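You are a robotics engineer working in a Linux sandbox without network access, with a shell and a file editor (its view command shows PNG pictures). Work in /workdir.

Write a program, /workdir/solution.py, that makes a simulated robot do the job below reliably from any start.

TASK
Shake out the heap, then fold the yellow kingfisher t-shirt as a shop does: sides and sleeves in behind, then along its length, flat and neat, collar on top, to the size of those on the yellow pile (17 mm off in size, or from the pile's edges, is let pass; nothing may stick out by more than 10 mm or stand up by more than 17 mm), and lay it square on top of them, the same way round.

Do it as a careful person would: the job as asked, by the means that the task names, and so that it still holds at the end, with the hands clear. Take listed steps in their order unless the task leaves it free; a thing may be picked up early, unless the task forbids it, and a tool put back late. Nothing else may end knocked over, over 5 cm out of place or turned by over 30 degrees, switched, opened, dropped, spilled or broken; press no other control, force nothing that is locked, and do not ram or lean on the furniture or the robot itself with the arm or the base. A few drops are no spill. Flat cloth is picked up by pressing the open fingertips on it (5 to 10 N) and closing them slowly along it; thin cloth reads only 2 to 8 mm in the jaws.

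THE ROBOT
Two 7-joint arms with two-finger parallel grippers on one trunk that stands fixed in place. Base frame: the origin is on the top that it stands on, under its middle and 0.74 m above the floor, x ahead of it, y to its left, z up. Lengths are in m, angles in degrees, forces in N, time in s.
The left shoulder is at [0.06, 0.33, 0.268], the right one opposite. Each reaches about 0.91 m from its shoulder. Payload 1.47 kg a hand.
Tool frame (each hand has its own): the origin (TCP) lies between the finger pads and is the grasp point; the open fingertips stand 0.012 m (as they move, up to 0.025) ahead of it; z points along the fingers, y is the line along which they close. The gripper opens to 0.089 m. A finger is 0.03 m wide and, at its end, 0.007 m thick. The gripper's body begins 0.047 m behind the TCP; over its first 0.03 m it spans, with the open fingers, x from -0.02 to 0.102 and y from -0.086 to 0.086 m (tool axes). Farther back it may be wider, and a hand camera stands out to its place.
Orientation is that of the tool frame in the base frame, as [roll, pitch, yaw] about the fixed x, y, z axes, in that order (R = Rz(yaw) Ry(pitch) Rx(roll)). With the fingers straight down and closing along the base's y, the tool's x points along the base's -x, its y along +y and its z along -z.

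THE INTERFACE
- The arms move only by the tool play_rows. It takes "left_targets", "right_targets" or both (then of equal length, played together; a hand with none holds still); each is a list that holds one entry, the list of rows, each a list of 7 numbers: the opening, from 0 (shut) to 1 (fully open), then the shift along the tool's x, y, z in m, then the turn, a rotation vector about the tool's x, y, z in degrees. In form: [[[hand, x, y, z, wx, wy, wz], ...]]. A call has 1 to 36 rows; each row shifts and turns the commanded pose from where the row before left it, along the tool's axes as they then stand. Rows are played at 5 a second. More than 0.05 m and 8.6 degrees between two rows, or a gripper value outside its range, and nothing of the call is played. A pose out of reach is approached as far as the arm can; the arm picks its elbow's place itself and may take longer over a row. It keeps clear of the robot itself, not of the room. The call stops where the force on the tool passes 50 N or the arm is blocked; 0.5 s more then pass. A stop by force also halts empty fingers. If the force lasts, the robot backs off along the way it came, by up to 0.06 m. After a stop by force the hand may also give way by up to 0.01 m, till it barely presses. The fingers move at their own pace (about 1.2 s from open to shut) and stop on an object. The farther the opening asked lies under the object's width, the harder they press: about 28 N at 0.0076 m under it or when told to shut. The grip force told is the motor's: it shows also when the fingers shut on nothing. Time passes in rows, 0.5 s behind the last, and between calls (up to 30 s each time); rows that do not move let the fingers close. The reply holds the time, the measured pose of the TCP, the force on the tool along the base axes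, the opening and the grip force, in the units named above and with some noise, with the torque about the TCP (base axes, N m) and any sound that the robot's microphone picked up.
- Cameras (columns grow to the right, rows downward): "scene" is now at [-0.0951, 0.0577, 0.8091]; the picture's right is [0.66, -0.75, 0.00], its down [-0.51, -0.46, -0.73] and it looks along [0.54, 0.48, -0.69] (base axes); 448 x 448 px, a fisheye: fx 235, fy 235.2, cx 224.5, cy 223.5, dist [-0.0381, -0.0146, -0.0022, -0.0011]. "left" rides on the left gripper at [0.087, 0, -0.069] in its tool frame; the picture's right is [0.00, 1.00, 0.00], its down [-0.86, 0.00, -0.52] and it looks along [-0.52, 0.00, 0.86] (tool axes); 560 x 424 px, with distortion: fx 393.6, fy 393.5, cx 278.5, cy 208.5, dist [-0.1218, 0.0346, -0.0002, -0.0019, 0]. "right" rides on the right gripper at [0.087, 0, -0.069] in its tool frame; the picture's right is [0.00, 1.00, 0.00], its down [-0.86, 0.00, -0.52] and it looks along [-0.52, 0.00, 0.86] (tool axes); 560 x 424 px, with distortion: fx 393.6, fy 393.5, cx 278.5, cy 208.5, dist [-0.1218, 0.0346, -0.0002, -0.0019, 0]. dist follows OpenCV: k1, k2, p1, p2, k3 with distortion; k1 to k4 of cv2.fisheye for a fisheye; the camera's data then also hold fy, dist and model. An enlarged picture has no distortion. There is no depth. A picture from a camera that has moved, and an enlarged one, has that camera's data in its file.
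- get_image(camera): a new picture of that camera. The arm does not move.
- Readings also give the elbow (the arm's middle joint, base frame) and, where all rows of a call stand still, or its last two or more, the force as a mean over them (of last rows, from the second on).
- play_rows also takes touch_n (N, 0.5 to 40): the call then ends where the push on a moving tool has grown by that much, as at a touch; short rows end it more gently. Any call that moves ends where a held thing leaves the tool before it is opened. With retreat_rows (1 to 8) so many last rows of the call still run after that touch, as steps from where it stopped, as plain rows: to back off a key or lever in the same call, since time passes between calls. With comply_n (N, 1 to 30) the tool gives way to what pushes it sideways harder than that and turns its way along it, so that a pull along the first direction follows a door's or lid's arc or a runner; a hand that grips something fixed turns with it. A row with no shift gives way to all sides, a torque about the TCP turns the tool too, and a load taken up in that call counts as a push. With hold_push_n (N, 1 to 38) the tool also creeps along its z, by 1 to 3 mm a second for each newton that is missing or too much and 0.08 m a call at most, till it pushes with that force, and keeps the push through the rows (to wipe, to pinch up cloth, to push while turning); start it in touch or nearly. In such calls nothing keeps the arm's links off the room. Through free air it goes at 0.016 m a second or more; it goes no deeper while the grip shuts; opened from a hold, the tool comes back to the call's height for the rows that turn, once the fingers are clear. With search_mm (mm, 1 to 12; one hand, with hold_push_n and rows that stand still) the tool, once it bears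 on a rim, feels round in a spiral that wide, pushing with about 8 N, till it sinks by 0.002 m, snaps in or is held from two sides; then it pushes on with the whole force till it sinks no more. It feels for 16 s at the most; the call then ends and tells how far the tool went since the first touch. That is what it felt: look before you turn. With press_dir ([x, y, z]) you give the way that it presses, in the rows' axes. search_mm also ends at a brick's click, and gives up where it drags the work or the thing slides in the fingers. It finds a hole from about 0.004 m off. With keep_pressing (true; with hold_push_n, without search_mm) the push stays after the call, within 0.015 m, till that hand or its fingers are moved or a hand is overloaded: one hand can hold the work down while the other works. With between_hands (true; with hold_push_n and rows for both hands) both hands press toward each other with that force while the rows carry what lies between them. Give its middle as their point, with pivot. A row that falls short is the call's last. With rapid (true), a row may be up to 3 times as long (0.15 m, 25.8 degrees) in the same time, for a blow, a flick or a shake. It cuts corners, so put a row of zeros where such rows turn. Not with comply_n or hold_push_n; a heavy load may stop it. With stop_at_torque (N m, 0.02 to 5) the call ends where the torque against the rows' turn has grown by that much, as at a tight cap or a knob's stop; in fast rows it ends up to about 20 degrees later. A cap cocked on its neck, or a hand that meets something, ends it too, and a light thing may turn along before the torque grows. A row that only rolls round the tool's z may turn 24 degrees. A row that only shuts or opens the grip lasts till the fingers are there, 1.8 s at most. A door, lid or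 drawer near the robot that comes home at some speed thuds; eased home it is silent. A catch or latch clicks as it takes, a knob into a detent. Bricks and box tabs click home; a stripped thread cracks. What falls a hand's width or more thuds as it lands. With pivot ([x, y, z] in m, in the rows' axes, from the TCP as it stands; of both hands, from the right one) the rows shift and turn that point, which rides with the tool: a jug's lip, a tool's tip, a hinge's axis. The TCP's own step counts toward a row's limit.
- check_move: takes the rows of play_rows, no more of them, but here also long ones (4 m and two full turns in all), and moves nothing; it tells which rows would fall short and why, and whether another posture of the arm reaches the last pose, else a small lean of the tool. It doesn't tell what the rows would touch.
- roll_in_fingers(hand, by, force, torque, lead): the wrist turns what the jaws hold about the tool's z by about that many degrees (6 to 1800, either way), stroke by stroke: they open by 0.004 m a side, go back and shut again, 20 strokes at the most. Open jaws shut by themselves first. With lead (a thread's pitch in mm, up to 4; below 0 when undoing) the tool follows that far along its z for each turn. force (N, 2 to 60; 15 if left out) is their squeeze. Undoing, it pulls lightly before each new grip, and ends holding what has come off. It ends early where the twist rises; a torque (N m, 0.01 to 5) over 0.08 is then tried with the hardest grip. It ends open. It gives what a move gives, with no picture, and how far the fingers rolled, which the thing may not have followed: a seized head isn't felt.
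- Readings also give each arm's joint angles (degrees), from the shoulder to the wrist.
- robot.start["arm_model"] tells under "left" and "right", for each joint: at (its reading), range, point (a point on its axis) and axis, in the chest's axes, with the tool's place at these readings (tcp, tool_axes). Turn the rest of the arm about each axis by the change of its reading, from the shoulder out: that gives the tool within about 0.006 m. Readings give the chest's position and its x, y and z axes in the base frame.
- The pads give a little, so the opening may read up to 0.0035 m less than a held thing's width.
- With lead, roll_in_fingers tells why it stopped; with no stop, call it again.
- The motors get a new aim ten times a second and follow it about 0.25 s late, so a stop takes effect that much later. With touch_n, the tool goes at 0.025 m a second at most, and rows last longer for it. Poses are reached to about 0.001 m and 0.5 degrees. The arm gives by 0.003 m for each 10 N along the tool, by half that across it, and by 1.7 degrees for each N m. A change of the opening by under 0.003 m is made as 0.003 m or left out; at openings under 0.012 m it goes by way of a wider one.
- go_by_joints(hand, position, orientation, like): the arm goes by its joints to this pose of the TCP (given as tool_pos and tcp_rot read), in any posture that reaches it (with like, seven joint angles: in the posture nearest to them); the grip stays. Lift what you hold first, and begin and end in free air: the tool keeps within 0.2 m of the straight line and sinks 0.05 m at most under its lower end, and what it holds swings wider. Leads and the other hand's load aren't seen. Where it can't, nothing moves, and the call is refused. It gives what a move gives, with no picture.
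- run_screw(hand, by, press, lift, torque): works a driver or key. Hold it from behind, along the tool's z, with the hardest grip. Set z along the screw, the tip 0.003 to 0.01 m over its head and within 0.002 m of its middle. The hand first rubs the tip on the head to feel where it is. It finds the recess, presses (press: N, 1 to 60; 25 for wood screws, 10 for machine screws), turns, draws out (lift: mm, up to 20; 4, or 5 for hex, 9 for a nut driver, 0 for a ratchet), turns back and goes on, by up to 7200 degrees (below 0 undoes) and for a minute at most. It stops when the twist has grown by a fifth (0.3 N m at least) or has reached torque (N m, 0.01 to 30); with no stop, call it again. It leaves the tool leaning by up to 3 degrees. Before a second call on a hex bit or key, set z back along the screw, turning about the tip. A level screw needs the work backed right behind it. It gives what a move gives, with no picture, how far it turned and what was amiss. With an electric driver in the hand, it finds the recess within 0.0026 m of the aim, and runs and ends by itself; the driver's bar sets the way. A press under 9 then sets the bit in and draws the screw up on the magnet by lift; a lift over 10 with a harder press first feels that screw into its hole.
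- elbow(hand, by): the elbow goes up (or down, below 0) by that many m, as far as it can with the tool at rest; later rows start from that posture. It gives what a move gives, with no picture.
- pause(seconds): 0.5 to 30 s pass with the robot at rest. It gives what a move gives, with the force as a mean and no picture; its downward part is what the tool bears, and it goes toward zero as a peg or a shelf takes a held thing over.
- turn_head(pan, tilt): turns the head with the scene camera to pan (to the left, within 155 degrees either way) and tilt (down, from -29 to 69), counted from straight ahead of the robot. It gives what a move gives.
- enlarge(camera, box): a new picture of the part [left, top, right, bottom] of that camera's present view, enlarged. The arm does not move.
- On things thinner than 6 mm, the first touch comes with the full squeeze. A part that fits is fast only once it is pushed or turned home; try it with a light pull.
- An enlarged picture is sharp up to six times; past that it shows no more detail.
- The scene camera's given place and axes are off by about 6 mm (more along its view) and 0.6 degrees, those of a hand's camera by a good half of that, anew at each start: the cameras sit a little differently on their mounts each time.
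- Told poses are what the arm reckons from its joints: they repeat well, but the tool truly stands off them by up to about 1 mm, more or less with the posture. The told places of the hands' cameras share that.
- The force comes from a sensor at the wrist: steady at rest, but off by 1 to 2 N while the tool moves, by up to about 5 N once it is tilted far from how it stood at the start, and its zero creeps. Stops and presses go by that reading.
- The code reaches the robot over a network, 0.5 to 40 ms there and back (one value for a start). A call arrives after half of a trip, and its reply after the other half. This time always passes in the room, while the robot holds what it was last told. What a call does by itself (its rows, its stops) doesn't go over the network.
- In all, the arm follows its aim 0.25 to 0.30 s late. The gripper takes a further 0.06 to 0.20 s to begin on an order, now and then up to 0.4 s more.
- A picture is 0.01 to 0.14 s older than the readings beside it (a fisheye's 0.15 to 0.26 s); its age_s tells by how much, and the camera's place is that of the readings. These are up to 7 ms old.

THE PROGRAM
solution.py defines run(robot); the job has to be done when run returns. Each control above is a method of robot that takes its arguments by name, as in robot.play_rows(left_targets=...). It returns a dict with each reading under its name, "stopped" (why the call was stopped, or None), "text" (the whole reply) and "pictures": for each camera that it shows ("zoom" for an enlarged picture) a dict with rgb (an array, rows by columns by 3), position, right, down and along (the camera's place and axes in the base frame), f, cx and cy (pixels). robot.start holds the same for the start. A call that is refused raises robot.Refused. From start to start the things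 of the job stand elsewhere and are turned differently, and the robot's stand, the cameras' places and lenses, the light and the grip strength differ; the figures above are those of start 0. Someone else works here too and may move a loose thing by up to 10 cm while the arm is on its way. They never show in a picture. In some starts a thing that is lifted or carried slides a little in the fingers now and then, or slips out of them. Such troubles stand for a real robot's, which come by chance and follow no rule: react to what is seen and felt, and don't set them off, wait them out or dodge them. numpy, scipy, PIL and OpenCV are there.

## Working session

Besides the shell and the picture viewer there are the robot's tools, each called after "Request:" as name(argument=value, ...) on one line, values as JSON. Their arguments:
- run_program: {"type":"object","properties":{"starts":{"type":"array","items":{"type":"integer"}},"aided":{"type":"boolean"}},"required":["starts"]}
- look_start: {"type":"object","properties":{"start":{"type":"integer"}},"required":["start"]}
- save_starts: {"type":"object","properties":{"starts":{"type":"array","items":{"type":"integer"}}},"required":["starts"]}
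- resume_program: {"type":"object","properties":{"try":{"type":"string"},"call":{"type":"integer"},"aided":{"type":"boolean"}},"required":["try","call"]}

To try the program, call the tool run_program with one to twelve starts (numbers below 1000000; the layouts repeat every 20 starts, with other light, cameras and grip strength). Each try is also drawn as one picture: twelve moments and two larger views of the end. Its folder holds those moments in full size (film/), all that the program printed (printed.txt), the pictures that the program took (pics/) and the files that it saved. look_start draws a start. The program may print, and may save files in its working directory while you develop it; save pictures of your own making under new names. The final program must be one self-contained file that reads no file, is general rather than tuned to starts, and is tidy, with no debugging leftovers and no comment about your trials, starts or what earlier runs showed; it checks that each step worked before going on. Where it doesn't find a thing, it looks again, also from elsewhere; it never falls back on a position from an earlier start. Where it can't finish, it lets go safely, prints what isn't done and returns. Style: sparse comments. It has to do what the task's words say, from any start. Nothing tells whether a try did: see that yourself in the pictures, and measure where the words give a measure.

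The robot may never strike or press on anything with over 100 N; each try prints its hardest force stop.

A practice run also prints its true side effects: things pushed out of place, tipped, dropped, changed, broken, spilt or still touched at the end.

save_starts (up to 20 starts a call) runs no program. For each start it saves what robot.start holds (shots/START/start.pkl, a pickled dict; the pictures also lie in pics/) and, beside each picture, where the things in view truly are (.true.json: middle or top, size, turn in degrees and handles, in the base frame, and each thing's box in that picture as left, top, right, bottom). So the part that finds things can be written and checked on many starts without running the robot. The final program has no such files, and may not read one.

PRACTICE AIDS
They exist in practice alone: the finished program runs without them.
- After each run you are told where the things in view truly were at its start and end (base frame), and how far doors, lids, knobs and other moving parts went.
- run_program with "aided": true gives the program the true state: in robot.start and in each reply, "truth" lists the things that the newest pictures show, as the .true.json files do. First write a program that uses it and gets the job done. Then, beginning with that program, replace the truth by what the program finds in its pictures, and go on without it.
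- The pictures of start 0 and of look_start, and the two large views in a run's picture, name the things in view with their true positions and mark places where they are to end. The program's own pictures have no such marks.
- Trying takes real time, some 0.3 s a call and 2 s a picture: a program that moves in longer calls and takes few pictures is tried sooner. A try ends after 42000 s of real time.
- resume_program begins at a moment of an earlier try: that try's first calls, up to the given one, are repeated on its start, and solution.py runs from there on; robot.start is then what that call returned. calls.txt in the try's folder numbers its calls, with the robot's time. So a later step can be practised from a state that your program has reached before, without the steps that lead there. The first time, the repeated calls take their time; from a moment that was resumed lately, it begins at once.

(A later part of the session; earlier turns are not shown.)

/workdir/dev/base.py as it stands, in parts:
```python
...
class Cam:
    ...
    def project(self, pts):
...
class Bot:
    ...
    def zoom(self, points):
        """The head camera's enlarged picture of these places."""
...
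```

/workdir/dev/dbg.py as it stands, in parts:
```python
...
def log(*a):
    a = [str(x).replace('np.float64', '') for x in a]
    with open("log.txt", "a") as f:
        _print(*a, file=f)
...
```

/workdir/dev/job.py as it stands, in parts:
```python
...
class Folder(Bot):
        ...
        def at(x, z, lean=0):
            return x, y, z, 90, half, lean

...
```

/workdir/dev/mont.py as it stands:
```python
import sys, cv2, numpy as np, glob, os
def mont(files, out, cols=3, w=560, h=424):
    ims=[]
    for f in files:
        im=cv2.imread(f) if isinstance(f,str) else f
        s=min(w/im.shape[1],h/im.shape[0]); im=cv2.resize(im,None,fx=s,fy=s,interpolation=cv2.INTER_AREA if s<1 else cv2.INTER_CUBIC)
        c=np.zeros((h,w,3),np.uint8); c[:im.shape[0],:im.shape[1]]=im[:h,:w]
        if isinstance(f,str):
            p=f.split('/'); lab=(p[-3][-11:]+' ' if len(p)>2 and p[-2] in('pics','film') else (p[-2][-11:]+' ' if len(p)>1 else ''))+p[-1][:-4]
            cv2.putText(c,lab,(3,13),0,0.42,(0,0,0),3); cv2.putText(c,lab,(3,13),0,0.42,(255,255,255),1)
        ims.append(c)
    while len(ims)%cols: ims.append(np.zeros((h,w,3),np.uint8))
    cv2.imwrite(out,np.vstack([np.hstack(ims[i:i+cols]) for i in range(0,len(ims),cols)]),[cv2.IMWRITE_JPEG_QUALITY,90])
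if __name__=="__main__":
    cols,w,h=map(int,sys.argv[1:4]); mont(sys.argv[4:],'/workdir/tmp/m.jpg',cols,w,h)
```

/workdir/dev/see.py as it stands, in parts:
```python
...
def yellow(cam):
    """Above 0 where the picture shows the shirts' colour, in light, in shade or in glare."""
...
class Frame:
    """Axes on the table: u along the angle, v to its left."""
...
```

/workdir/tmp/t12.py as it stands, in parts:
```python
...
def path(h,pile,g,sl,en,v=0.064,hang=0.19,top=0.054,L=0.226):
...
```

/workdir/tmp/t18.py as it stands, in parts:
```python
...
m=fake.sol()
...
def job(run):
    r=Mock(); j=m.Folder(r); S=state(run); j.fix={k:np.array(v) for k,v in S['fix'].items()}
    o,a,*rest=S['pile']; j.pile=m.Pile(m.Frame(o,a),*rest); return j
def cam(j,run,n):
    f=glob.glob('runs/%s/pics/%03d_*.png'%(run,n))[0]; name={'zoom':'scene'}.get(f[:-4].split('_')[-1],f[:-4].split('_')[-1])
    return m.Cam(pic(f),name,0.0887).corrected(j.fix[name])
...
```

View /workdir/tmp/m.jpg

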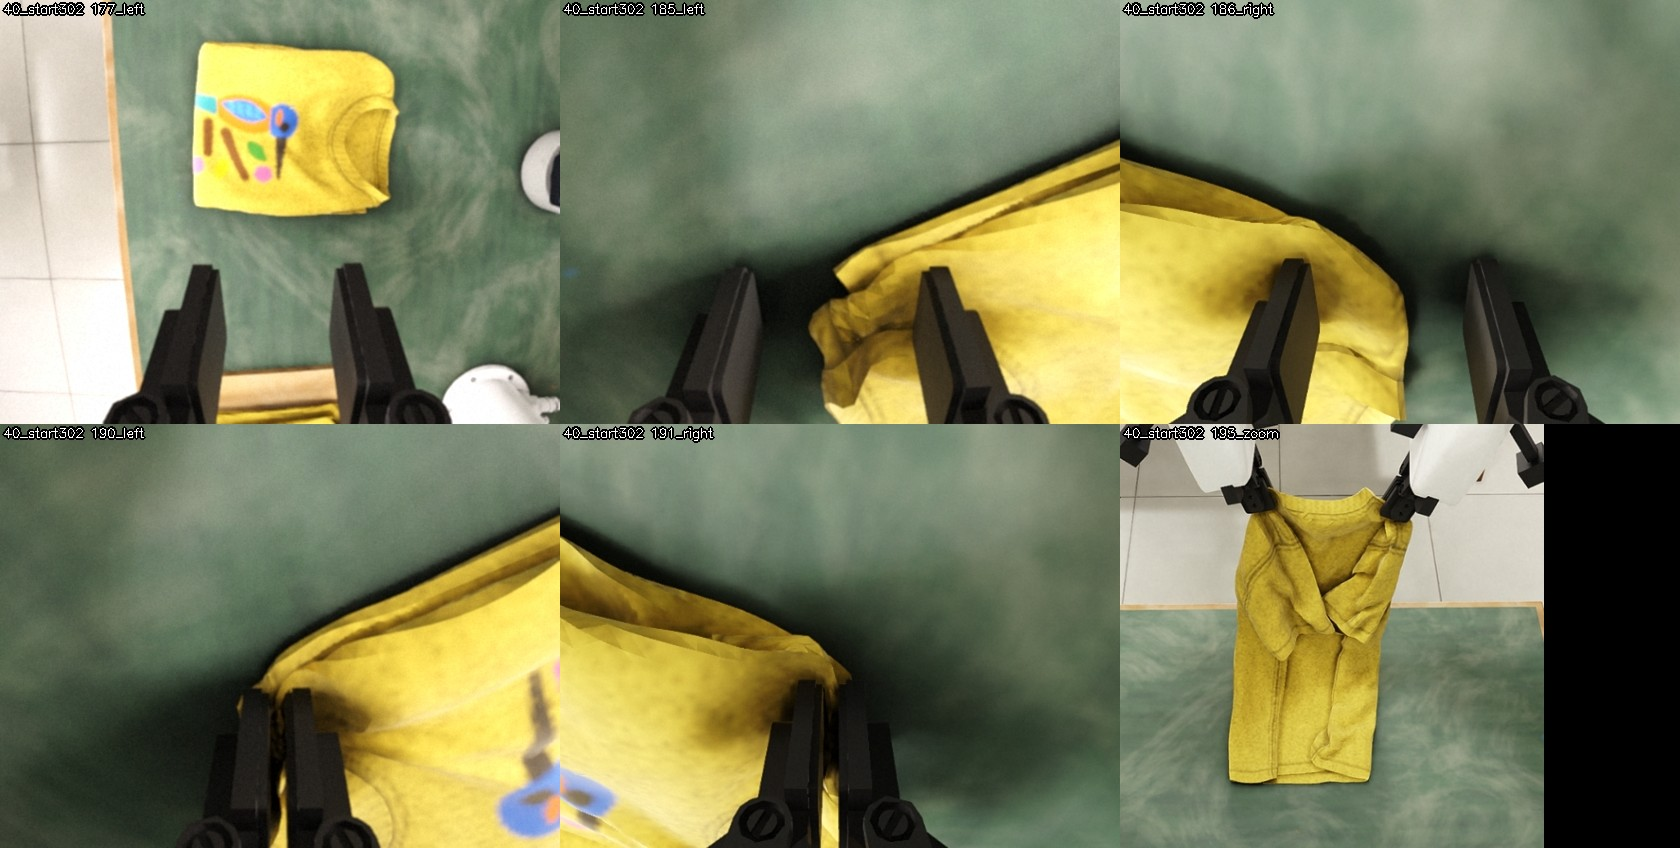

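```bash
cd /workdir && P=runs/040_start302/pics; Q=runs/040_start304/pics; python3 dev/mont.py 4 480 364 $P/679_*.png $P/686_*.png $P/687_*.png $P/692_*.png $Q/195_*.png $Q/202_*.png $Q/203_*.png $Q/211_*.png runs/040_start303/pics/174_*.png runs/040_start303/pics/182_*.png runs/040_start303/pics/183_*.png runs/040_start303/pics/188_*.png; for d in runs/039_* runs/040_*; do echo $d; grep -A22 "^package" $d/log.txt | grep -E "^package|^    T|^    [lr] |^##" | cut -c1-150 | head -14; done
```

```text
runs/039_start112
package [ 0.3177 -0.0099] -8.4 0.1889 0.225
## pressed t=533.2 real=6503 
    l [0.2334, 0.0779, 0.0276] [244.0, 7.0, -4.0] F [0.9, 2.4, 1.3] op 0.0467 0.6 elb 0.083 
    r [0.2126, -0.0695, 0.0285] [280.0, 8.0, 1.0] F [-0.7, -1.5, 1.5] op 0.0464 0.3 elb 0.06 
    T [[0.227, -0.022, 0.003], [0.228, 0.035, 0.011], [0.379, -0.034, 0.006], [0.327, 0.029, 0.026]] neck [0.222, 0.003, 0.018] open 0.28 top 0.039
## shut t=536.2 real=6548 
    l [0.2527, 0.0696, 0.0283] [244.0, 11.0, -5.0] F [0.5, 13.4, 12.5] op 0.0048 28.4 elb 0.089 [66.1, -3.3, -19.5, 166.4, -40.0, 5.0, 149.5]
    r [0.2319, -0.0685, 0.0281] [280.0, 12.0, 2.0] F [-5.1, -11.7, 10.4] op 0.0036 27.7 elb 0.068 [36.6, -5.2, 18.6, 166.2, -36.9, 11.3, -8.9]
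    T [[0.227, -0.021, 0.007], [0.233, 0.043, 0.012], [0.378, -0.034, 0.006], [0.326, 0.028, 0.027]] neck [0.235, 0.0, 0.024] open 0.25 top 0.038
## lifted t=539.7 real=6593 
    l [0.4374, 0.0477, 0.2964] [261.0, 2.0, -19.0] F [0.5, -0.1, 0.2] op 0.0044 27.7 elb 0.1009 
    r [0.415, -0.0988, 0.2971] [262.0, 8.0, 17.0] F [0.2, 0.7, -0.3] op 0.0032 27.9 elb 0.0279 
    T [[0.417, -0.046, 0.286], [0.422, 0.012, 0.287], [0.421, -0.038, 0.122], [0.451, 0.009, 0.184]] neck [0.431, -0.028, 0.296] open 0.08 top 0.299
## laid t=547.5 real=6696 
runs/039_start204
runs/039_start205
package [ 0.3321 -0.0039] -2.6 0.1783 0.2185
## pressed t=313.3 real=4139 
    l [0.2441, 0.0762, 0.0288] [249.0, 7.0, -3.0] F [-1.0, 0.9, 3.9] op 0.0459 0.9 elb 0.0829 
    r [0.2368, -0.0748, 0.0285] [285.0, 8.0, 2.0] F [-0.4, -0.8, 2.6] op 0.0462 0.2 elb 0.0449 
    T [[0.232, -0.017, 0.016], [0.253, 0.034, 0.004], [0.362, 0.039, 0.017], [0.356, -0.051, 0.016]] neck [0.233, -0.009, 0.021] open 0.25 top 0.041
## still closing t=315.7 real=4255 
    l [0.2628, 0.0709, 0.0301] [249.0, 11.0, -4.0] F [-3.6, 11.6, 15.6] op 0.0041 8.5 elb 0.0891 
    r [0.2569, -0.0687, 0.0288] [285.0, 12.0, 3.0] F [-6.5, -12.3, 23.3] op 0.0052 19.9 elb 0.0571 
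    T [[0.236, -0.019, 0.023], [0.255, 0.033, 0.003], [0.362, 0.039, 0.017], [0.355, -0.051, 0.016]] neck [0.239, -0.012, 0.024] open 0.23 top 0.041
## still closing t=316.9 real=4316 
    l [0.2626, 0.0711, 0.0304] [249.0, 11.0, -4.0] F [-1.8, 9.3, 11.5] op 0.0041 8.8 elb 0.0891 
    r [0.2571, -0.0685, 0.0289] [285.0, 12.0, 3.0] F [-6.0, -12.1, 22.8] op 0.0052 19.6 elb 0.0571 
    T [[0.236, -0.019, 0.023], [0.254, 0.033, 0.003], [0.362, 0.039, 0.017], [0.355, -0.051, 0.016]] neck [0.239, -0.012, 0.024] open 0.23 top 0.041
## shut t=318.0 real=4370 
runs/039_start210
package [ 0.3269 -0.04  ] -12.0 0.1959 0.2174
## pressed t=331.1 real=3925 
    l [0.2532, 0.0508, 0.0293] [240.0, 7.0, -4.0] F [0.3, 3.7, 6.9] op 0.0473 1.1 elb 0.0959 
    r [0.223, -0.0944, 0.0288] [276.0, 8.0, 1.0] F [-0.4, -2.7, 5.8] op 0.0467 1.3 elb 0.0189 
    T [[0.228, -0.051, 0.006], [0.247, 0.014, 0.004], [0.358, -0.027, 0.017], [0.325, 0.008, 0.015]] neck [0.219, -0.02, 0.005] open 0.28 top 0.034
## shut t=333.6 real=4074 
    l [0.2714, 0.0432, 0.0317] [240.0, 10.0, -6.0] F [-1.3, 13.5, 17.6] op 0.0065 16.1 elb 0.092 [109.7, 0.7, -58.7, 162.2, -20.2, 4.7, 130.7]
    r [0.2433, -0.0923, 0.0302] [276.0, 12.0, 1.0] F [-9.0, -14.6, 24.8] op 0.0053 17.9 elb 0.0221 [8.1, -12.5, 53.1, 171.2, 1.2, 7.6, -36.4]
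    T [[0.232, -0.048, 0.01], [0.252, 0.015, 0.006], [0.358, -0.027, 0.017], [0.326, 0.009, 0.014]] neck [0.231, -0.02, 0.017] open 0.26 top 0.034
## lifted t=336.8 real=4245 
    l [0.4455, 0.0115, 0.2869] [257.0, 1.0, -19.0] F [-0.3, 0.7, 0.4] op 0.0047 27.9 elb 0.1729 
    r [0.4162, -0.1358, 0.2857] [259.0, 8.0, 16.0] F [-0.1, 0.7, 0.0] op 0.004 27.9 elb -0.014 
    T [[0.408, -0.089, 0.269], [0.431, -0.025, 0.267], [0.445, -0.047, 0.151], [0.46, -0.022, 0.192]] neck [0.403, -0.058, 0.278] open 0.11 top 0.291
## laid t=345.5 real=4603 
runs/040_start302
package [ 0.3304 -0.0462] -5.0 0.1881 0.229
## pressed t=280.6 real=1194 
    l [0.2399, 0.0366, 0.0283] [247.0, 7.0, -3.0] F [0.2, 0.1, 3.0] op 0.0465 0.6 elb 0.088 
    r [0.2268, -0.1119, 0.0278] [103.0, 8.0, 2.0] F [0.5, 0.0, 1.6] op 0.0468 0.5 elb 0.04 
    T [[0.271, -0.051, 0.01], [0.253, -0.005, 0.011], [0.361, -0.083, 0.012], [0.352, -0.048, 0.016]] neck [0.219, -0.022, 0.011] open 0.28 top 0.036
## still closing t=283.1 real=1238 
    l [0.2586, 0.0271, 0.0303] [247.0, 11.0, -5.0] F [-1.6, 0.4, 11.5] op 0.0039 21.6 elb 0.0929 
    r [0.2476, -0.1057, 0.0283] [103.0, 12.0, 3.0] F [-3.4, -1.3, 16.0] op 0.0048 6.3 elb 0.0459 
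    T [[0.272, -0.05, 0.01], [0.251, -0.007, 0.007], [0.36, -0.083, 0.012], [0.351, -0.048, 0.016]] neck [0.231, -0.029, 0.022] open 0.26 top 0.037
## still closing t=284.3 real=1262 
    l [0.2587, 0.027, 0.0303] [247.0, 11.0, -5.0] F [-1.5, 0.6, 11.9] op 0.0039 21.5 elb 0.0929 
    r [0.2478, -0.1058, 0.0285] [103.0, 12.0, 3.0] F [-2.9, 0.0, 12.8] op 0.0048 6.0 elb 0.046 
    T [[0.272, -0.05, 0.01], [0.251, -0.007, 0.007], [0.36, -0.083, 0.012], [0.351, -0.048, 0.015]] neck [0.231, -0.029, 0.022] open 0.26 top 0.037
## shut t=285.4 real=1285 
runs/040_start303
package [0.3446 0.0052] -1.5 0.1878 0.228
## pressed t=270.6 real=1151 
    l [0.2505, 0.0831, 0.0276] [250.0, 8.0, -3.0] F [-0.3, -0.1, 2.5] op 0.046 0.3 elb 0.0701 
    r [0.2457, -0.0662, 0.0284] [106.0, 8.0, 2.0] F [0.6, -0.8, 2.4] op 0.0464 0.4 elb 0.0759 
    T [[0.269, -0.006, 0.006], [0.262, 0.038, 0.014], [0.387, -0.025, 0.011], [0.339, 0.065, 0.025]] neck [0.233, 0.01, 0.008] open 0.27 top 0.036
## shut t=273.3 real=1199 
    l [0.2711, 0.0738, 0.0293] [250.0, 11.0, -4.0] F [-3.2, 0.7, 12.9] op 0.0039 21.7 elb 0.0839 [28.6, -2.6, 18.8, 164.3, -33.1, 8.3, 150.3]
    r [0.2657, -0.0585, 0.0301] [106.0, 12.0, 3.0] F [-1.9, -1.1, 12.7] op 0.0035 21.5 elb 0.0891 [34.7, -1.2, 15.5, 161.8, -36.3, 10.6, 158.8]
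    T [[0.27, -0.005, 0.006], [0.265, 0.034, 0.012], [0.385, -0.024, 0.011], [0.338, 0.063, 0.026]] neck [0.238, 0.011, 0.014] open 0.25 top 0.036
## lifted t=276.9 real=1247 
    l [0.459, 0.0767, 0.3011] [267.0, 4.0, -18.0] F [-0.6, 0.3, -0.4] op 0.0031 21.5 elb 0.065 
    r [0.4538, -0.0729, 0.3022] [89.0, 6.0, 18.0] F [0.6, -0.6, 0.4] op 0.0031 22.0 elb 0.0609 
    T [[0.439, -0.01, 0.256], [0.446, 0.03, 0.276], [0.447, -0.026, 0.142], [0.476, 0.051, 0.174]] neck [0.439, 0.003, 0.301] open 0.09 top 0.317
## laid t=284.9 real=1350 
runs/040_start304
package [ 0.3413 -0.0403] -10.1 0.1926 0.2291
## pressed t=311.9 real=1372 
    l [0.2592, 0.0508, 0.0277] [242.0, 7.0, -4.0] F [-0.6, 0.4, 2.9] op 0.0456 0.2 elb 0.092 
    r [0.2323, -0.0978, 0.0277] [278.0, 8.0, 1.0] F [0.3, 0.0, 1.5] op 0.0459 0.2 elb 0.025 
    T [[0.265, -0.047, 0.004], [0.269, -0.009, 0.015], [0.377, -0.069, 0.008], [0.345, 0.007, 0.019]] neck [0.235, -0.017, 0.002] open 0.28 top 0.034
## still closing t=314.2 real=1410 
    l [0.2783, 0.0431, 0.0293] [242.0, 11.0, -6.0] F [-0.4, 10.5, 14.9] op 0.0036 22.3 elb 0.0881 
    r [0.2522, -0.0941, 0.0276] [278.0, 12.0, 2.0] F [-8.7, -11.9, 25.3] op 0.0039 8.7 elb 0.032 
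    T [[0.267, -0.046, 0.004], [0.27, -0.008, 0.015], [0.375, -0.069, 0.008], [0.345, 0.007, 0.018]] neck [0.251, -0.017, 0.022] open 0.26 top 0.034
## still closing t=315.4 real=1431 
    l [0.2784, 0.043, 0.0293] [242.0, 11.0, -6.0] F [0.1, 9.0, 13.7] op 0.0031 27.5 elb 0.0881 
    r [0.2522, -0.0941, 0.0277] [278.0, 12.0, 2.0] F [-7.3, -10.3, 20.0] op 0.0039 8.8 elb 0.031 
    T [[0.267, -0.046, 0.004], [0.27, -0.008, 0.015], [0.375, -0.069, 0.008], [0.345, 0.007, 0.018]] neck [0.252, -0.017, 0.022] open 0.26 top 0.034
## shut t=316.5 real=1450 
runs/040_start308
```

View /workdir/tmp/m.jpg

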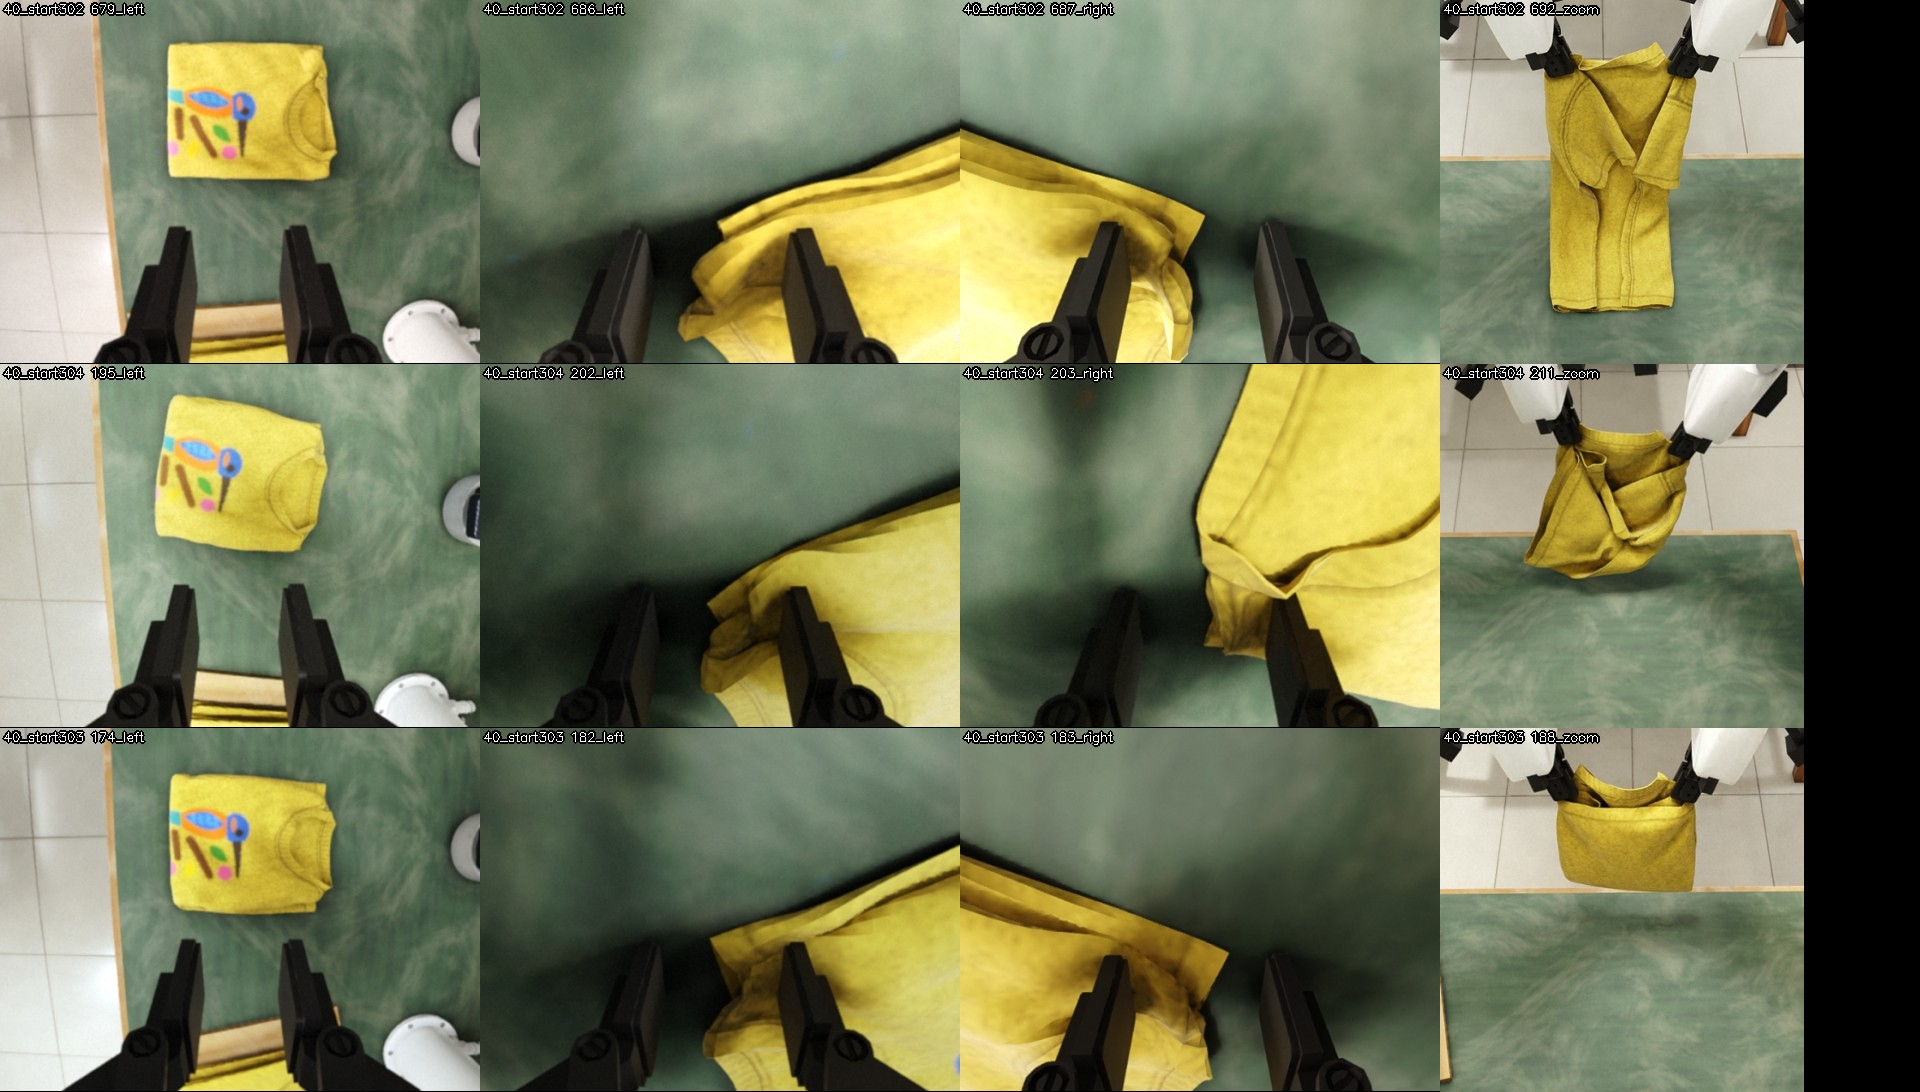

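```bash
cd /workdir && grep -H "^flat?" runs/03[89]_*/log.txt runs/040_*/log.txt | awk '{print}' | grep -E " 0\.3[0-9]+ 0\.4[0-9]+ 0\.0[0-2]" | cut -c1-140; ls runs/040_start308/pics | sed -n '60,80p' | tr '\n' ' '; python3 dev/mont.py 2 800 800 runs/040_start308/pics/084_zoom.png $(ls runs/040_start303/pics/*_zoom.png | sed -n 14p); grep -n "^flat?" -B6 -A3 runs/040_start308/log.txt | sed -n 1,40p | cut -c1-200
```

```text
runs/040_start302/log.txt:flat? [ 0.1034 -0.0102] -4.9 0.3142 0.4414 0.0101
runs/040_start302/log.txt:flat? [ 0.1049 -0.0158] -1.9 0.3014 0.4196 0.0171
runs/040_start302/log.txt:flat? [ 0.1066 -0.0119] -6.4 0.3103 0.4138 0.0157
runs/040_start302/log.txt:flat? [ 0.1066 -0.0119] -6.5 0.3103 0.4138 0.0157
runs/040_start302/log.txt:flat? [ 0.0987 -0.0174] -1.1 0.3206 0.4403 0.0043
runs/040_start303/log.txt:flat? [ 0.1011 -0.0039] -1.6 0.3147 0.4444 0.0105
runs/040_start304/log.txt:flat? [ 0.0983 -0.0157] -7.1 0.3133 0.448 0.0091
runs/040_start308/log.txt:flat? [ 0.1177 -0.0212] -4.2 0.3233 0.4211 0.011
runs/040_start308/log.txt:flat? [ 0.1177 -0.0212] -4.2 0.3233 0.4212 0.0109
097_scene.png 098_zoom.json 098_zoom.png 100_left.json 100_left.png 106_zoom.json 106_zoom.png 108_left.json 108_left.png 109_right.json 109_right.png 116_zoom.json 116_zoom.png 123_scene.json 123_scene.png 124_zoom.json 124_zoom.png 126_left.json 126_left.png 132_zoom.json 132_zoom.png 37-    T [[0.446, -0.177, 0.002], [0.439, 0.137, 0.008], [0.235, 0.2, 0.01], [0.236, -0.249, 0.013]] neck [0.229, -0.027, 0.002] open 0.62 top 0.04
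38-wood scene 0.029
39-## survey t=77.9 real=321 
40-    l [0.4, 0.4715, 0.3004] [180.0, 0.0, -1.0] F [0.3, -0.2, 0.3] op 0.0323 0.1 elb 0.0061 
41-    r [0.4003, -0.4698, 0.2997] [180.0, 0.0, -0.0] F [0.1, 0.0, -0.1] op 0.0323 0.0 elb 0.0049 
42-    T [[0.446, -0.177, 0.002], [0.439, 0.137, 0.008], [0.231, 0.201, 0.005], [0.234, -0.251, 0.012]] neck [0.229, -0.027, 0.002] open 0.64 top 0.038
43:flat? [ 0.1841 -0.0284] 1.5 0.3895 0.264 0.0505
44-hem misfit 0.06
45-shy 0.04113760230596831
46-   rooms [0.039 0.014 0.066] links 0.073
--
60-    T [[0.108, -0.178, 0.009], [0.14, 0.134, 0.017], [0.463, 0.179, 0.008], [0.411, -0.275, 0.007]] neck [0.526, -0.049, 0.002] open 0.94 top 0.028
61-wood scene 0.033
62-## survey t=107.7 real=502 
63-    l [0.4005, 0.4687, 0.3004] [180.0, -0.0, -0.0] F [0.1, 0.0, 0.1] op 0.0316 0.1 elb 0.0059 
64-    r [0.4004, -0.4699, 0.3001] [180.0, 0.0, 0.0] F [0.1, -0.5, 0.0] op 0.0323 0.1 elb 0.004 
65-    T [[0.1, -0.18, 0.009], [0.128, 0.126, 0.024], [0.463, 0.179, 0.008], [0.411, -0.275, 0.007]] neck [0.526, -0.049, 0.002] open 0.95 top 0.028
66:flat? [ 0.1177 -0.0212] -4.2 0.3233 0.4211 0.011
67-hem misfit 0.06
68-shy 0.04113760230596831
69-   rooms [-0.005 -0.019  0.066] links 0.066
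--
100-STATE before spread clock 123.8 {'fix': {'scene': [-0.008136, -0.00039, 0.006842, 0.006597, 0.000706, -0.000144], 'left': [0.000465, -0.001934, -0.002781, -0.004662, 0.007813, 0.007125], 'right': 
101-wood scene 0.029
102-## survey t=131.3 real=533 
103-    l [0.399, 0.4701, 0.3003] [180.0, 0.0, -0.0] F [0.1, -0.2, 0.1] op 0.0316 0.2 elb 0.0039 
104-    r [0.4001, -0.47, 0.2997] [180.0, -0.0, 0.0] F [0.1, -0.2, 0.1] op 0.0323 0.1 elb 0.0062 
105-    T [[0.1, -0.18, 0.009], [0.128, 0.126, 0.024], [0.463, 0.179, 0.008], [0.411, -0.275, 0.007]] neck [0.526, -0.049, 0.002] open 0.95 top 0.028
106:flat? [ 0.1177 -0.0212] -4.2 0.3233 0.4212 0.0109
107-hem misfit 0.06
108-shy 0.04113760230596831
109-   rooms [-0.001 -0.025  0.02 ] links 0.159
--
130-    T [[0.462, -0.254, 0.012], [0.316, -0.197, 0.016], [0.252, 0.132, 0.004], [0.562, 0.054, -0.031]] neck [0.368, 0.186, 0.002] open 0.72 top 0.036
131-wood scene 0.03
132-## survey t=173.6 real=740 
133-    l [0.4005, 0.4711, 0.3002] [180.0, 0.0, 0.0] F [0.4, -0.6, 0.0] op 0.0321 0.0 elb 0.006 
134-    r [0.3996, -0.4698, 0.2998] [180.0, 0.0, 0.0] F [0.1, -0.4, 0.2] op 0.0316 0.0 elb 0.004 
135-    T [[0.459, -0.255, 0.012], [0.323, -0.186, 0.031], [0.249, 0.126, 0.006], [0.562, 0.054, -0.031]] neck [0.368, 0.186, 0.002] open 0.73 top 0.042
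136:flat? [0.2589 0.0112] -19.7 0.4091 0.287 0.0589
```

View /workdir/tmp/m.jpg

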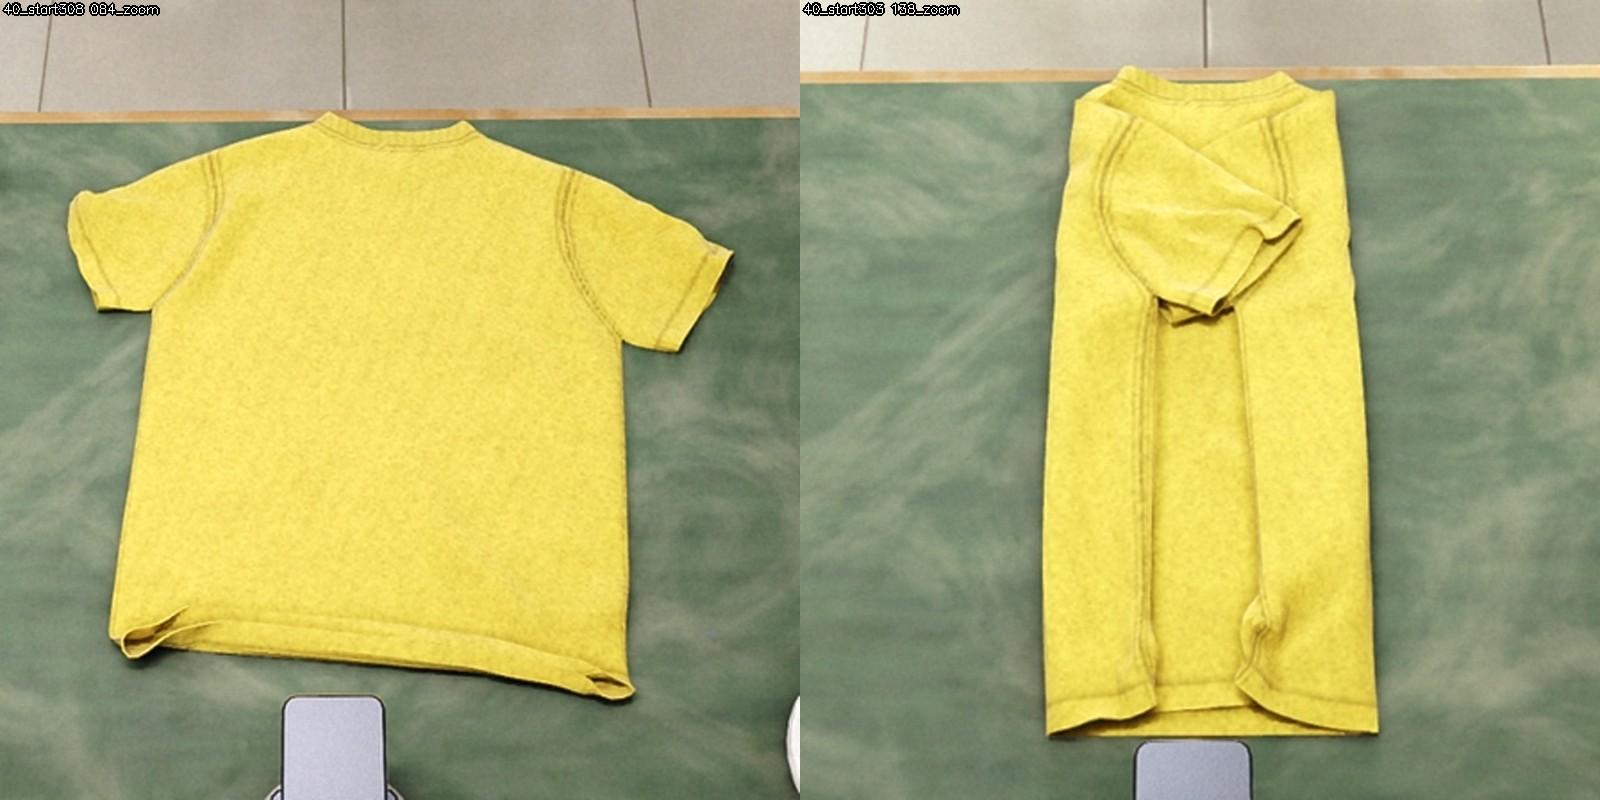

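```bash
cd /workdir && cat > tmp/t40.py <<'E'
import glob,re,sys
for f in sorted(glob.glob('runs/03[0-9]_*/log.txt')+glob.glob('runs/04*/log.txt')):
    L=open(f).read().split('\n')
    for i,l in enumerate(L):
        if l.startswith('## hem laid'):
            a=L[i+1:i+4]
            if "-35" not in a[0] and "-34" not in a[0] and "-33" not in a[0]: continue
            nxt=[x for x in L[i+4:i+14] if x.startswith('    T') or x.startswith('flat?')][:2]
            pl=eval(re.search(r'\[.*?\]',a[0]).group()); pr=eval(re.search(r'\[.*?\]',a[1]).group())
            Fl=re.search(r'F (\[.*?\])',a[0]).group(1); Fr=re.search(r'F (\[.*?\])',a[1]).group(1)
            ol=re.search(r'op (\S+ \S+)',a[0]).group(1); orr=re.search(r'op (\S+ \S+)',a[1]).group(1)
            def T(x):
                try: return eval(re.search(r'\[\[.*?\]\]',x).group())[:2]
                except: return None
            print(f[5:-8],l.split()[3],'dy %.3f'%(pl[1]-pr[1]),ol,orr,'held',T(a[2]),'after',T(nxt[0]) if nxt else '', nxt[1][-24:] if len(nxt)>1 else '')
E
python3 tmp/t40.py | cut -c1-260
```

```text
030_start0 t=94.8 dy 0.280 0.0031 19.4 0.0037 20.9 held [[0.112, -0.146, 0.008], [0.123, 0.129, 0.016]] after [[0.1, -0.145, 0.009], [0.109, 0.127, 0.016]] 
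030_start1 t=201.9 dy 0.280 0.002 20.6 0.002 27.0 held [[0.121, -0.172, 0.008], [0.122, 0.147, 0.011]] after [[0.108, -0.164, 0.014], [0.103, 0.146, 0.01]] 2 0.3131 [0.4432 0.4371]
030_start5 t=196.6 dy 0.281 0.0015 27.6 0.0021 25.7 held [[0.131, -0.173, 0.006], [0.121, 0.148, 0.007]] after [[0.117, -0.172, 0.011], [0.101, 0.117, 0.011]] 8 0.3051 [0.4423 0.4309]
031_start2 t=100.2 dy 0.282 0.002 14.3 0.002 21.2 held [[0.12, -0.168, 0.009], [0.124, 0.15, 0.013]] after [[0.107, -0.163, 0.012], [0.118, 0.144, 0.015]] 8 0.3208 [0.4425 0.4399]
031_start4 t=127.8 dy 0.281 0.0024 19.6 0.002 20.0 held [[0.123, -0.171, 0.008], [0.119, 0.147, 0.008]] after [[0.122, -0.167, 0.009], [0.108, 0.143, 0.013]] 0 0.3149 [0.4462 0.4429]
031_start7 t=128.2 dy 0.277 0.0024 25.0 0.002 20.0 held [[0.121, -0.169, 0.007], [0.128, 0.142, 0.023]] after [[0.119, -0.166, 0.015], [0.101, 0.145, 0.014]] 9 0.3156 [0.4404 0.4372]
032_start10 t=133.3 dy 0.280 0.002 28.1 0.002 11.0 held [[0.108, -0.181, 0.011], [0.134, 0.125, 0.01]] after [[0.105, -0.179, 0.009], [0.123, 0.129, 0.009]] 9 0.3141 [0.447  0.4421]
032_start2 t=102.1 dy 0.282 0.0027 13.5 0.002 20.9 held [[0.118, -0.172, 0.008], [0.131, 0.147, 0.014]] after [[0.114, -0.169, 0.013], [0.108, 0.145, 0.012]] 2 0.3218 [0.4406 0.4387]
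032_start3 t=102.6 dy 0.279 0.0017 26.1 0.002 25.4 held [[0.12, -0.168, 0.01], [0.121, 0.144, 0.011]] after [[0.118, -0.167, 0.013], [0.113, 0.147, 0.006]] 4 0.3105 [0.4422 0.4386]
032_start6 t=98.1 dy 0.284 0.0025 8.5 0.002 22.3 held [[0.113, -0.178, 0.007], [0.134, 0.139, 0.017]] after [[0.112, -0.173, 0.01], [0.12, 0.14, 0.006]] 6 0.3203 [0.438  0.4391]
033_start10 t=133.3 dy 0.277 0.002 10.0 0.002 10.3 held [[0.105, -0.171, 0.009], [0.143, 0.142, 0.014]] after [[0.103, -0.169, 0.012], [0.12, 0.146, 0.009]] 9 0.3245 [0.445  0.4461]
033_start10 t=508.4 dy 0.280 0.0023 9.4 0.002 10.1 held [[0.101, -0.169, 0.011], [0.143, 0.143, 0.015]] after [[0.095, -0.166, 0.015], [0.121, 0.147, 0.008]] 9 0.3224 [0.4488 0.4478]
033_start3 t=94.7 dy 0.282 0.0024 22.4 0.002 26.0 held [[0.126, -0.167, 0.016], [0.126, 0.146, 0.015]] after [[0.11, -0.173, 0.003], [0.113, 0.149, 0.007]] .5 0.328 [0.4395 0.4395]
033_start3 t=412.1 dy 0.278 0.0017 25.8 0.002 20.7 held [[0.122, -0.159, 0.008], [0.127, 0.137, 0.016]] after [[0.114, -0.15, 0.006], [0.117, 0.137, 0.002]] 2 0.3134 [0.4431 0.4347]
033_start4 t=133.7 dy 0.280 0.002 19.8 0.002 17.8 held [[0.108, -0.169, 0.008], [0.137, 0.145, 0.017]] after [[0.109, -0.168, 0.009], [0.112, 0.145, 0.009]] 0 0.3104 [0.4486 0.4416]
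033_start4 t=214.9 dy 0.279 0.002 19.5 0.002 19.8 held [[0.117, -0.155, 0.004], [0.136, 0.146, 0.015]] after [[0.115, -0.153, 0.013], [0.124, 0.147, 0.008]] 1 0.3158 [0.4456 0.4425]
033_start4 t=658.3 dy 0.277 0.002 17.0 0.0024 12.0 held [[0.11, -0.157, 0.008], [0.137, 0.144, 0.016]] after [[0.108, -0.153, 0.011], [0.126, 0.147, 0.011]] 3 0.3128 [0.447  0.4439]
038_start112 t=133.3 dy 0.280 0.002 27.8 0.002 26.4 held [[0.104, -0.181, 0.008], [0.136, 0.134, 0.009]] after [[0.104, -0.176, 0.014], [0.124, 0.13, 0.011]] 8 0.3143 [0.4433 0.4397]
038_start200 t=97.9 dy 0.279 0.0028 9.2 0.0024 14.5 held [[0.11, -0.177, 0.016], [0.138, 0.131, 0.017]] after [[0.095, -0.182, 0.006], [0.125, 0.136, 0.005]] 8 0.3253 [0.4401 0.4426]
038_start204 t=130.9 dy 0.280 0.002 15.5 0.002 17.6 held [[0.113, -0.183, 0.003], [0.14, 0.138, 0.013]] after [[0.099, -0.176, 0.009], [0.127, 0.133, 0.009]] 9 0.3123 [0.453  0.4362]
038_start210 t=131.4 dy 0.277 0.0015 27.8 0.002 24.4 held [[0.101, -0.183, 0.01], [0.139, 0.134, 0.012]] after [[0.101, -0.181, 0.011], [0.133, 0.131, 0.015]] .2 0.308 [0.4461 0.4363]
039_start112 t=137.9 dy 0.295 0.002 26.7 0.0036 8.1 held [[0.105, -0.18, 0.009], [0.14, 0.127, 0.018]] after [[0.094, -0.175, 0.02], [0.118, 0.131, 0.01]] 
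039_start112 t=203.0 dy 0.293 0.0027 27.6 0.0016 27.5 held [[0.456, 0.148, 0.01], [0.548, -0.149, 0.004]] after [[0.456, 0.148, 0.01], [0.548, -0.149, 0.004]] 
039_start112 t=352.7 dy 0.294 0.002 7.1 0.002 26.0 held [[0.105, -0.185, 0.008], [0.137, 0.131, 0.01]] after [[0.103, -0.183, 0.008], [0.119, 0.127, 0.007]] 9 0.3119 [0.4479 0.4402]
039_start204 t=137.2 dy 0.295 0.002 23.5 0.0028 20.3 held [[0.109, -0.184, 0.014], [0.141, 0.122, 0.018]] after [[0.085, -0.168, 0.017], [0.121, 0.125, 0.013]] 
039_start205 t=135.1 dy 0.298 0.0019 27.9 0.0022 27.5 held [[0.126, -0.174, 0.017], [0.124, 0.144, 0.015]] after [[0.099, -0.17, 0.01], [0.117, 0.133, 0.016]] 4 0.3249 [0.4417 0.441 ]
039_start210 t=137.7 dy 0.291 0.002 28.0 0.0027 26.7 held [[0.107, -0.185, 0.017], [0.144, 0.127, 0.017]] after [[0.077, -0.176, 0.012], [0.126, 0.125, 0.015]] 1 0.3231 [0.4393 0.4413]
040_start302 t=100.6 dy 0.294 0.0025 5.2 0.0025 4.5 held [[0.11, -0.173, 0.008], [0.134, 0.136, 0.017]] after [[0.112, -0.174, 0.013], [0.122, 0.14, 0.007]] 4.9 0.3142 0.4414 0.0101
040_start302 t=360.2 dy 0.280 0.002 6.7 0.0017 22.0 held [[0.11, -0.112, 0.016], [0.126, 0.084, 0.009]] after [[0.101, -0.12, 0.007], [0.124, 0.083, 0.005]] 1.9 0.3014 0.4196 0.0171
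040_start302 t=396.4 dy 0.297 0.0025 21.8 0.0017 21.9 held [[0.101, -0.12, 0.003], [0.126, 0.085, 0.017]] after [[0.101, -0.12, 0.002], [0.117, 0.084, 0.006]] 6.4 0.3103 0.4138 0.0157
040_start302 t=948.6 dy 0.297 0.0025 15.2 0.0025 7.2 held [[0.111, -0.175, 0.01], [0.135, 0.139, 0.017]] after [[0.104, -0.176, 0.002], [0.103, 0.137, 0.01]] 1.1 0.3206 0.4403 0.0043
040_start303 t=98.1 dy 0.294 0.0023 7.3 0.0023 5.1 held [[0.12, -0.167, 0.008], [0.127, 0.143, 0.016]] after [[0.121, -0.167, 0.013], [0.113, 0.144, 0.01]] 1.6 0.3147 0.4444 0.0105
040_start304 t=134.7 dy 0.290 0.002 4.3 0.002 28.2 held [[0.103, -0.177, 0.008], [0.138, 0.132, 0.01]] after [[0.107, -0.179, 0.013], [0.131, 0.135, 0.005]] -7.1 0.3133 0.448 0.0091
040_start308 t=99.1 dy 0.293 0.0028 9.5 0.0024 10.7 held [[0.108, -0.178, 0.009], [0.14, 0.134, 0.017]] after [[0.1, -0.18, 0.009], [0.128, 0.126, 0.024]] -4.2 0.3233 0.4211 0.011
```

```bash
cd /workdir && cat tmp/t18.py | head -40; cat tmp/t20.py | head -30; for d in runs/03[6-9]_* runs/040_*; do grep -H "^## lifted" $d/log.txt; done | cut -c1-80; head -3 runs/040_start303/calls.txt; grep -n "enlarge" runs/040_start303/calls.txt | tail -4; ls runs/040_start303/pics/*zoom.png | tail -4
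```

```text
import sys,ast; sys.path.insert(0,'/workdir/dev')
from mock import *
import mont
m=fake.sol()
def state(run):
    l=[l for l in open('runs/%s/log.txt'%run) if l.startswith('STATE')][0]; return ast.literal_eval(l[l.index('{'):])
def job(run):
    r=Mock(); j=m.Folder(r); S=state(run); j.fix={k:np.array(v) for k,v in S['fix'].items()}
    o,a,*rest=S['pile']; j.pile=m.Pile(m.Frame(o,a),*rest); return j
def cam(j,run,n):
    f=glob.glob('runs/%s/pics/%03d_*.png'%(run,n))[0]; name={'zoom':'scene'}.get(f[:-4].split('_')[-1],f[:-4].split('_')[-1])
    return m.Cam(pic(f),name,0.0887).corrected(j.fix[name])
def draw(c,o,z,pts=()):
    rgb,_=m.plan_view(c,c.rgb,z); im=np.ascontiguousarray(rgb[:,:,::-1].astype(np.uint8))
    for p in o: i,k=((p-m.CORNER)/m.CELL).round().astype(int); im[i,k]=(255,0,0)
    for n,p in enumerate(pts): i,k=((p-m.CORNER)/m.CELL).round().astype(int); cv2.circle(im,(int(k),int(i)),5,[(0,0,255),(255,0,255)][n%2],-1)
    return fake.top(im[40:620,200:800])
if __name__=="__main__":
    ims=[]
    for run,ns in (('030_start0',(26,62,83)),('030_start5',(26,61,88,114,134,153)),('030_start1',(157,238,273))):
        j=job(run)
        for n in ns:
            c=cam(j,run,n); o=m.blobs(j.loose_cloth(c,0.005))[0]; ims.append(draw(c,o,0.005,[p for p,a in m.far_ends(o)]))
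    f,l,w=m.folded_shirt(m.hull(o)); print(f.origin,f.angle,l,w)
    mont.mont(ims,'tmp/m.jpg',6,320,310)
import sys; sys.path.insert(0,'/workdir/dev')
from mock import *
import ast
m=fake.sol(); m.show=lambda b,t='',q=0: None; m.dbg_look=lambda b,h:0; m.end_views=lambda j:0
def state(run):
    l=[l for l in open('runs/%s/log.txt'%run) if l.startswith('STATE')][0]; return ast.literal_eval(l[l.index('{'):])
def mk(run):
    r=Mock(); j=m.Folder(r); S=state(run); j.fix={k:np.array(v) for k,v in S['fix'].items()}
    o,a,*rest=S['pile']; j.pile=m.Pile(m.Frame(o,a),*rest); P='runs/%s/pics/'%run
    r.scene=P+'005_scene.png'; j.head=j.look('scene'); j.has_moved=lambda:0; j.find_pile=lambda:0; r.hand=[P+'021_left.png']
    return r,j,P
def moved(j,dy,da):
    def survey(z=0.005):
        j.park(); j.cam=j.look('scene'); o=m.blobs(j.loose_cloth(j.cam,z))[0]
        f=m.Frame((0.1,-0.01),0); g=m.Frame((0.1,-0.01+dy),da); uv=f.of(o); j.outline=g.origin+uv@np.array([g.U,g.V]); return j.outline
    j.survey=survey
if __name__=="__main__":
  for dy,da in ((0,0),(-0.015,-6)):
    print('=====',dy,da)
    r,j,P=mk('031_start7')
    if dy: j.pile=j.pile._replace(frame=m.Frame((0.334,0.389),-6))
    m.print_share=lambda *a:1
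    r.scene=P+'084_zoom.png'; j.survey(); print('hem'); j.lay_by_hem(*m.find_hem(j.outline),180)
    moved(j,dy,da)
    r.scene=P+'105_zoom.png'; j.survey(); print('sleeves',j.lies_flat()); f,w,l=m.body_of(j.outline,0.22); j.brush(f,l,['left']); j.brush(f,l,m.HANDS); j.splay(f); j.sleeves_out()
    print('right'); j.fold_side(-1)
    r.scene=P+'134_zoom.png'; print('left'); j.fold_side(1)
    r.scene=P+'154_zoom.png'; print('up'); z=j.zoom
    def zoom(p): r.scene=P+'165_zoom.png'; return z(p)
    j.zoom=zoom
runs/036_start3/log.txt:## lifted t=280.0 real=1387 
runs/037_start4/log.txt:## lifted t=320.9 real=2126 
runs/038_start112/log.txt:## lifted t=314.6 real=3064 
runs/038_start200/log.txt:## lifted t=295.0 real=2878 
runs/038_start210/log.txt:## lifted t=316.2 real=2962 
runs/039_start112/log.txt:## lifted t=539.7 real=6593 
runs/039_start205/log.txt:## lifted t=321.4 real=4504 
runs/039_start210/log.txt:## lifted t=336.8 real=4245 
runs/040_start302/log.txt:## lifted t=288.8 real=1331 
runs/040_start302/log.txt:## lifted t=1133.6 real=5643 
runs/040_start303/log.txt:## lifted t=276.9 real=1247 
runs/040_start304/log.txt:## lifted t=319.9 real=1494 
1 1.1 s turn_head
2 5.4 s go_by_joints
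3 8.5 s go_by_joints
145:145 255.4 s enlarge
152:152 269.1 s enlarge
160:160 276.9 s enlarge
162:162 281.0 s enlarge
runs/040_start303/pics/172_zoom.png
runs/040_start303/pics/180_zoom.png
runs/040_start303/pics/188_zoom.png
runs/040_start303/pics/190_zoom.png
```

```bash
cd /workdir && cat > tmp/t41.py <<'E'
exec(open('tmp/t18.py').read().split('if __name__')[0])
import re,os
ims=[]
for run in ['038_start112','038_start200','038_start210','039_start112','039_start205','039_start210','040_start302','040_start303','040_start304']:
    L=open('runs/%s/log.txt'%run).read()
    j=job(run)
    pk=re.findall(r'package \[ *(\S+) +(\S+?) *\] (\S+) (\S+) (\S+)',L); lt=re.findall(r'## lifted t=(\S+)',L)
    calls=[l.split() for l in open('runs/%s/calls.txt'%run)]
    en=[c for c in calls if c[3]=='enlarge']; zs=sorted(glob.glob('runs/%s/pics/*zoom.png'%run),key=lambda s:int(os.path.basename(s).split('_')[0]))
    for p,t in zip(pk[-len(lt):],lt):
        x,y,a,w,length=map(float,p); f=m.Frame((x,y),a)
        k=[i for i,c in enumerate(en) if abs(float(c[1])-float(t))<0.3][0]
        c=cam(j,run,int(os.path.basename(zs[k]).split('_')[0]))
        v,z=np.meshgrid(np.arange(0.16,-0.16,-0.001),np.arange(0.32,-0.05,-0.001))
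        pts=np.dstack([f.at(length/2,0)+v[...,None]*f.V,z])
        px=c.project(pts).astype(np.float32)
        rgb=cv2.remap(c.rgb,px,None,cv2.INTER_LINEAR); mk=cv2.remap(m.yellow(c).astype(np.float32),px,None,cv2.INTER_LINEAR,borderValue=-1)>0
        mk=cv2.morphologyEx(mk.astype(np.uint8),cv2.MORPH_OPEN,np.ones((5,5),np.uint8))>0
        low=[z[mk&(np.abs(v-vv)<0.005)].min(initial=1) for vv in (0.07,0,-0.07)]
        print(run,'v %.3f %.3f width %.3f'%(v[mk].min(),v[mk].max(),np.ptp(v[mk])),'low',np.round(low,3),round(z[mk].min(),3),'area',mk.sum()/1e6)
        ims.append(np.ascontiguousarray(rgb[:,:,::-1]))
mont.mont(ims,'tmp/m.jpg',5,320,370)
E
python3 tmp/t41.py
```

```text
038_start112 v -0.089 0.092 width 0.181 low [0.094 0.113 0.144] 0.092 area 0.02767
038_start200 v -0.096 0.091 width 0.187 low [0.098 0.098 0.111] 0.097 area 0.032333
038_start210 v -0.085 0.086 width 0.171 low [0.122 0.114 0.113] 0.113 area 0.023426
039_start112 v -0.094 0.093 width 0.187 low [0.1   0.097 0.102] 0.097 area 0.032434
039_start205 v -0.087 0.085 width 0.172 low [0.137 0.105 0.1  ] 0.1 area 0.02676
039_start210 v -0.094 0.093 width 0.187 low [0.125 0.115 0.125] 0.114 area 0.025271
040_start302 v -0.096 0.114 width 0.210 low [-0.049 -0.049 -0.049] -0.049 area 0.062084
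040_start302 v -0.093 0.105 width 0.198 low [-0.049 -0.049 -0.049] -0.049 area 0.060349
040_start303 v -0.094 0.087 width 0.181 low [0.119 0.104 0.101] 0.101 area 0.030582
040_start304 v -0.091 0.153 width 0.244 low [-0.031 -0.005  0.06 ] -0.031 area 0.053312
```

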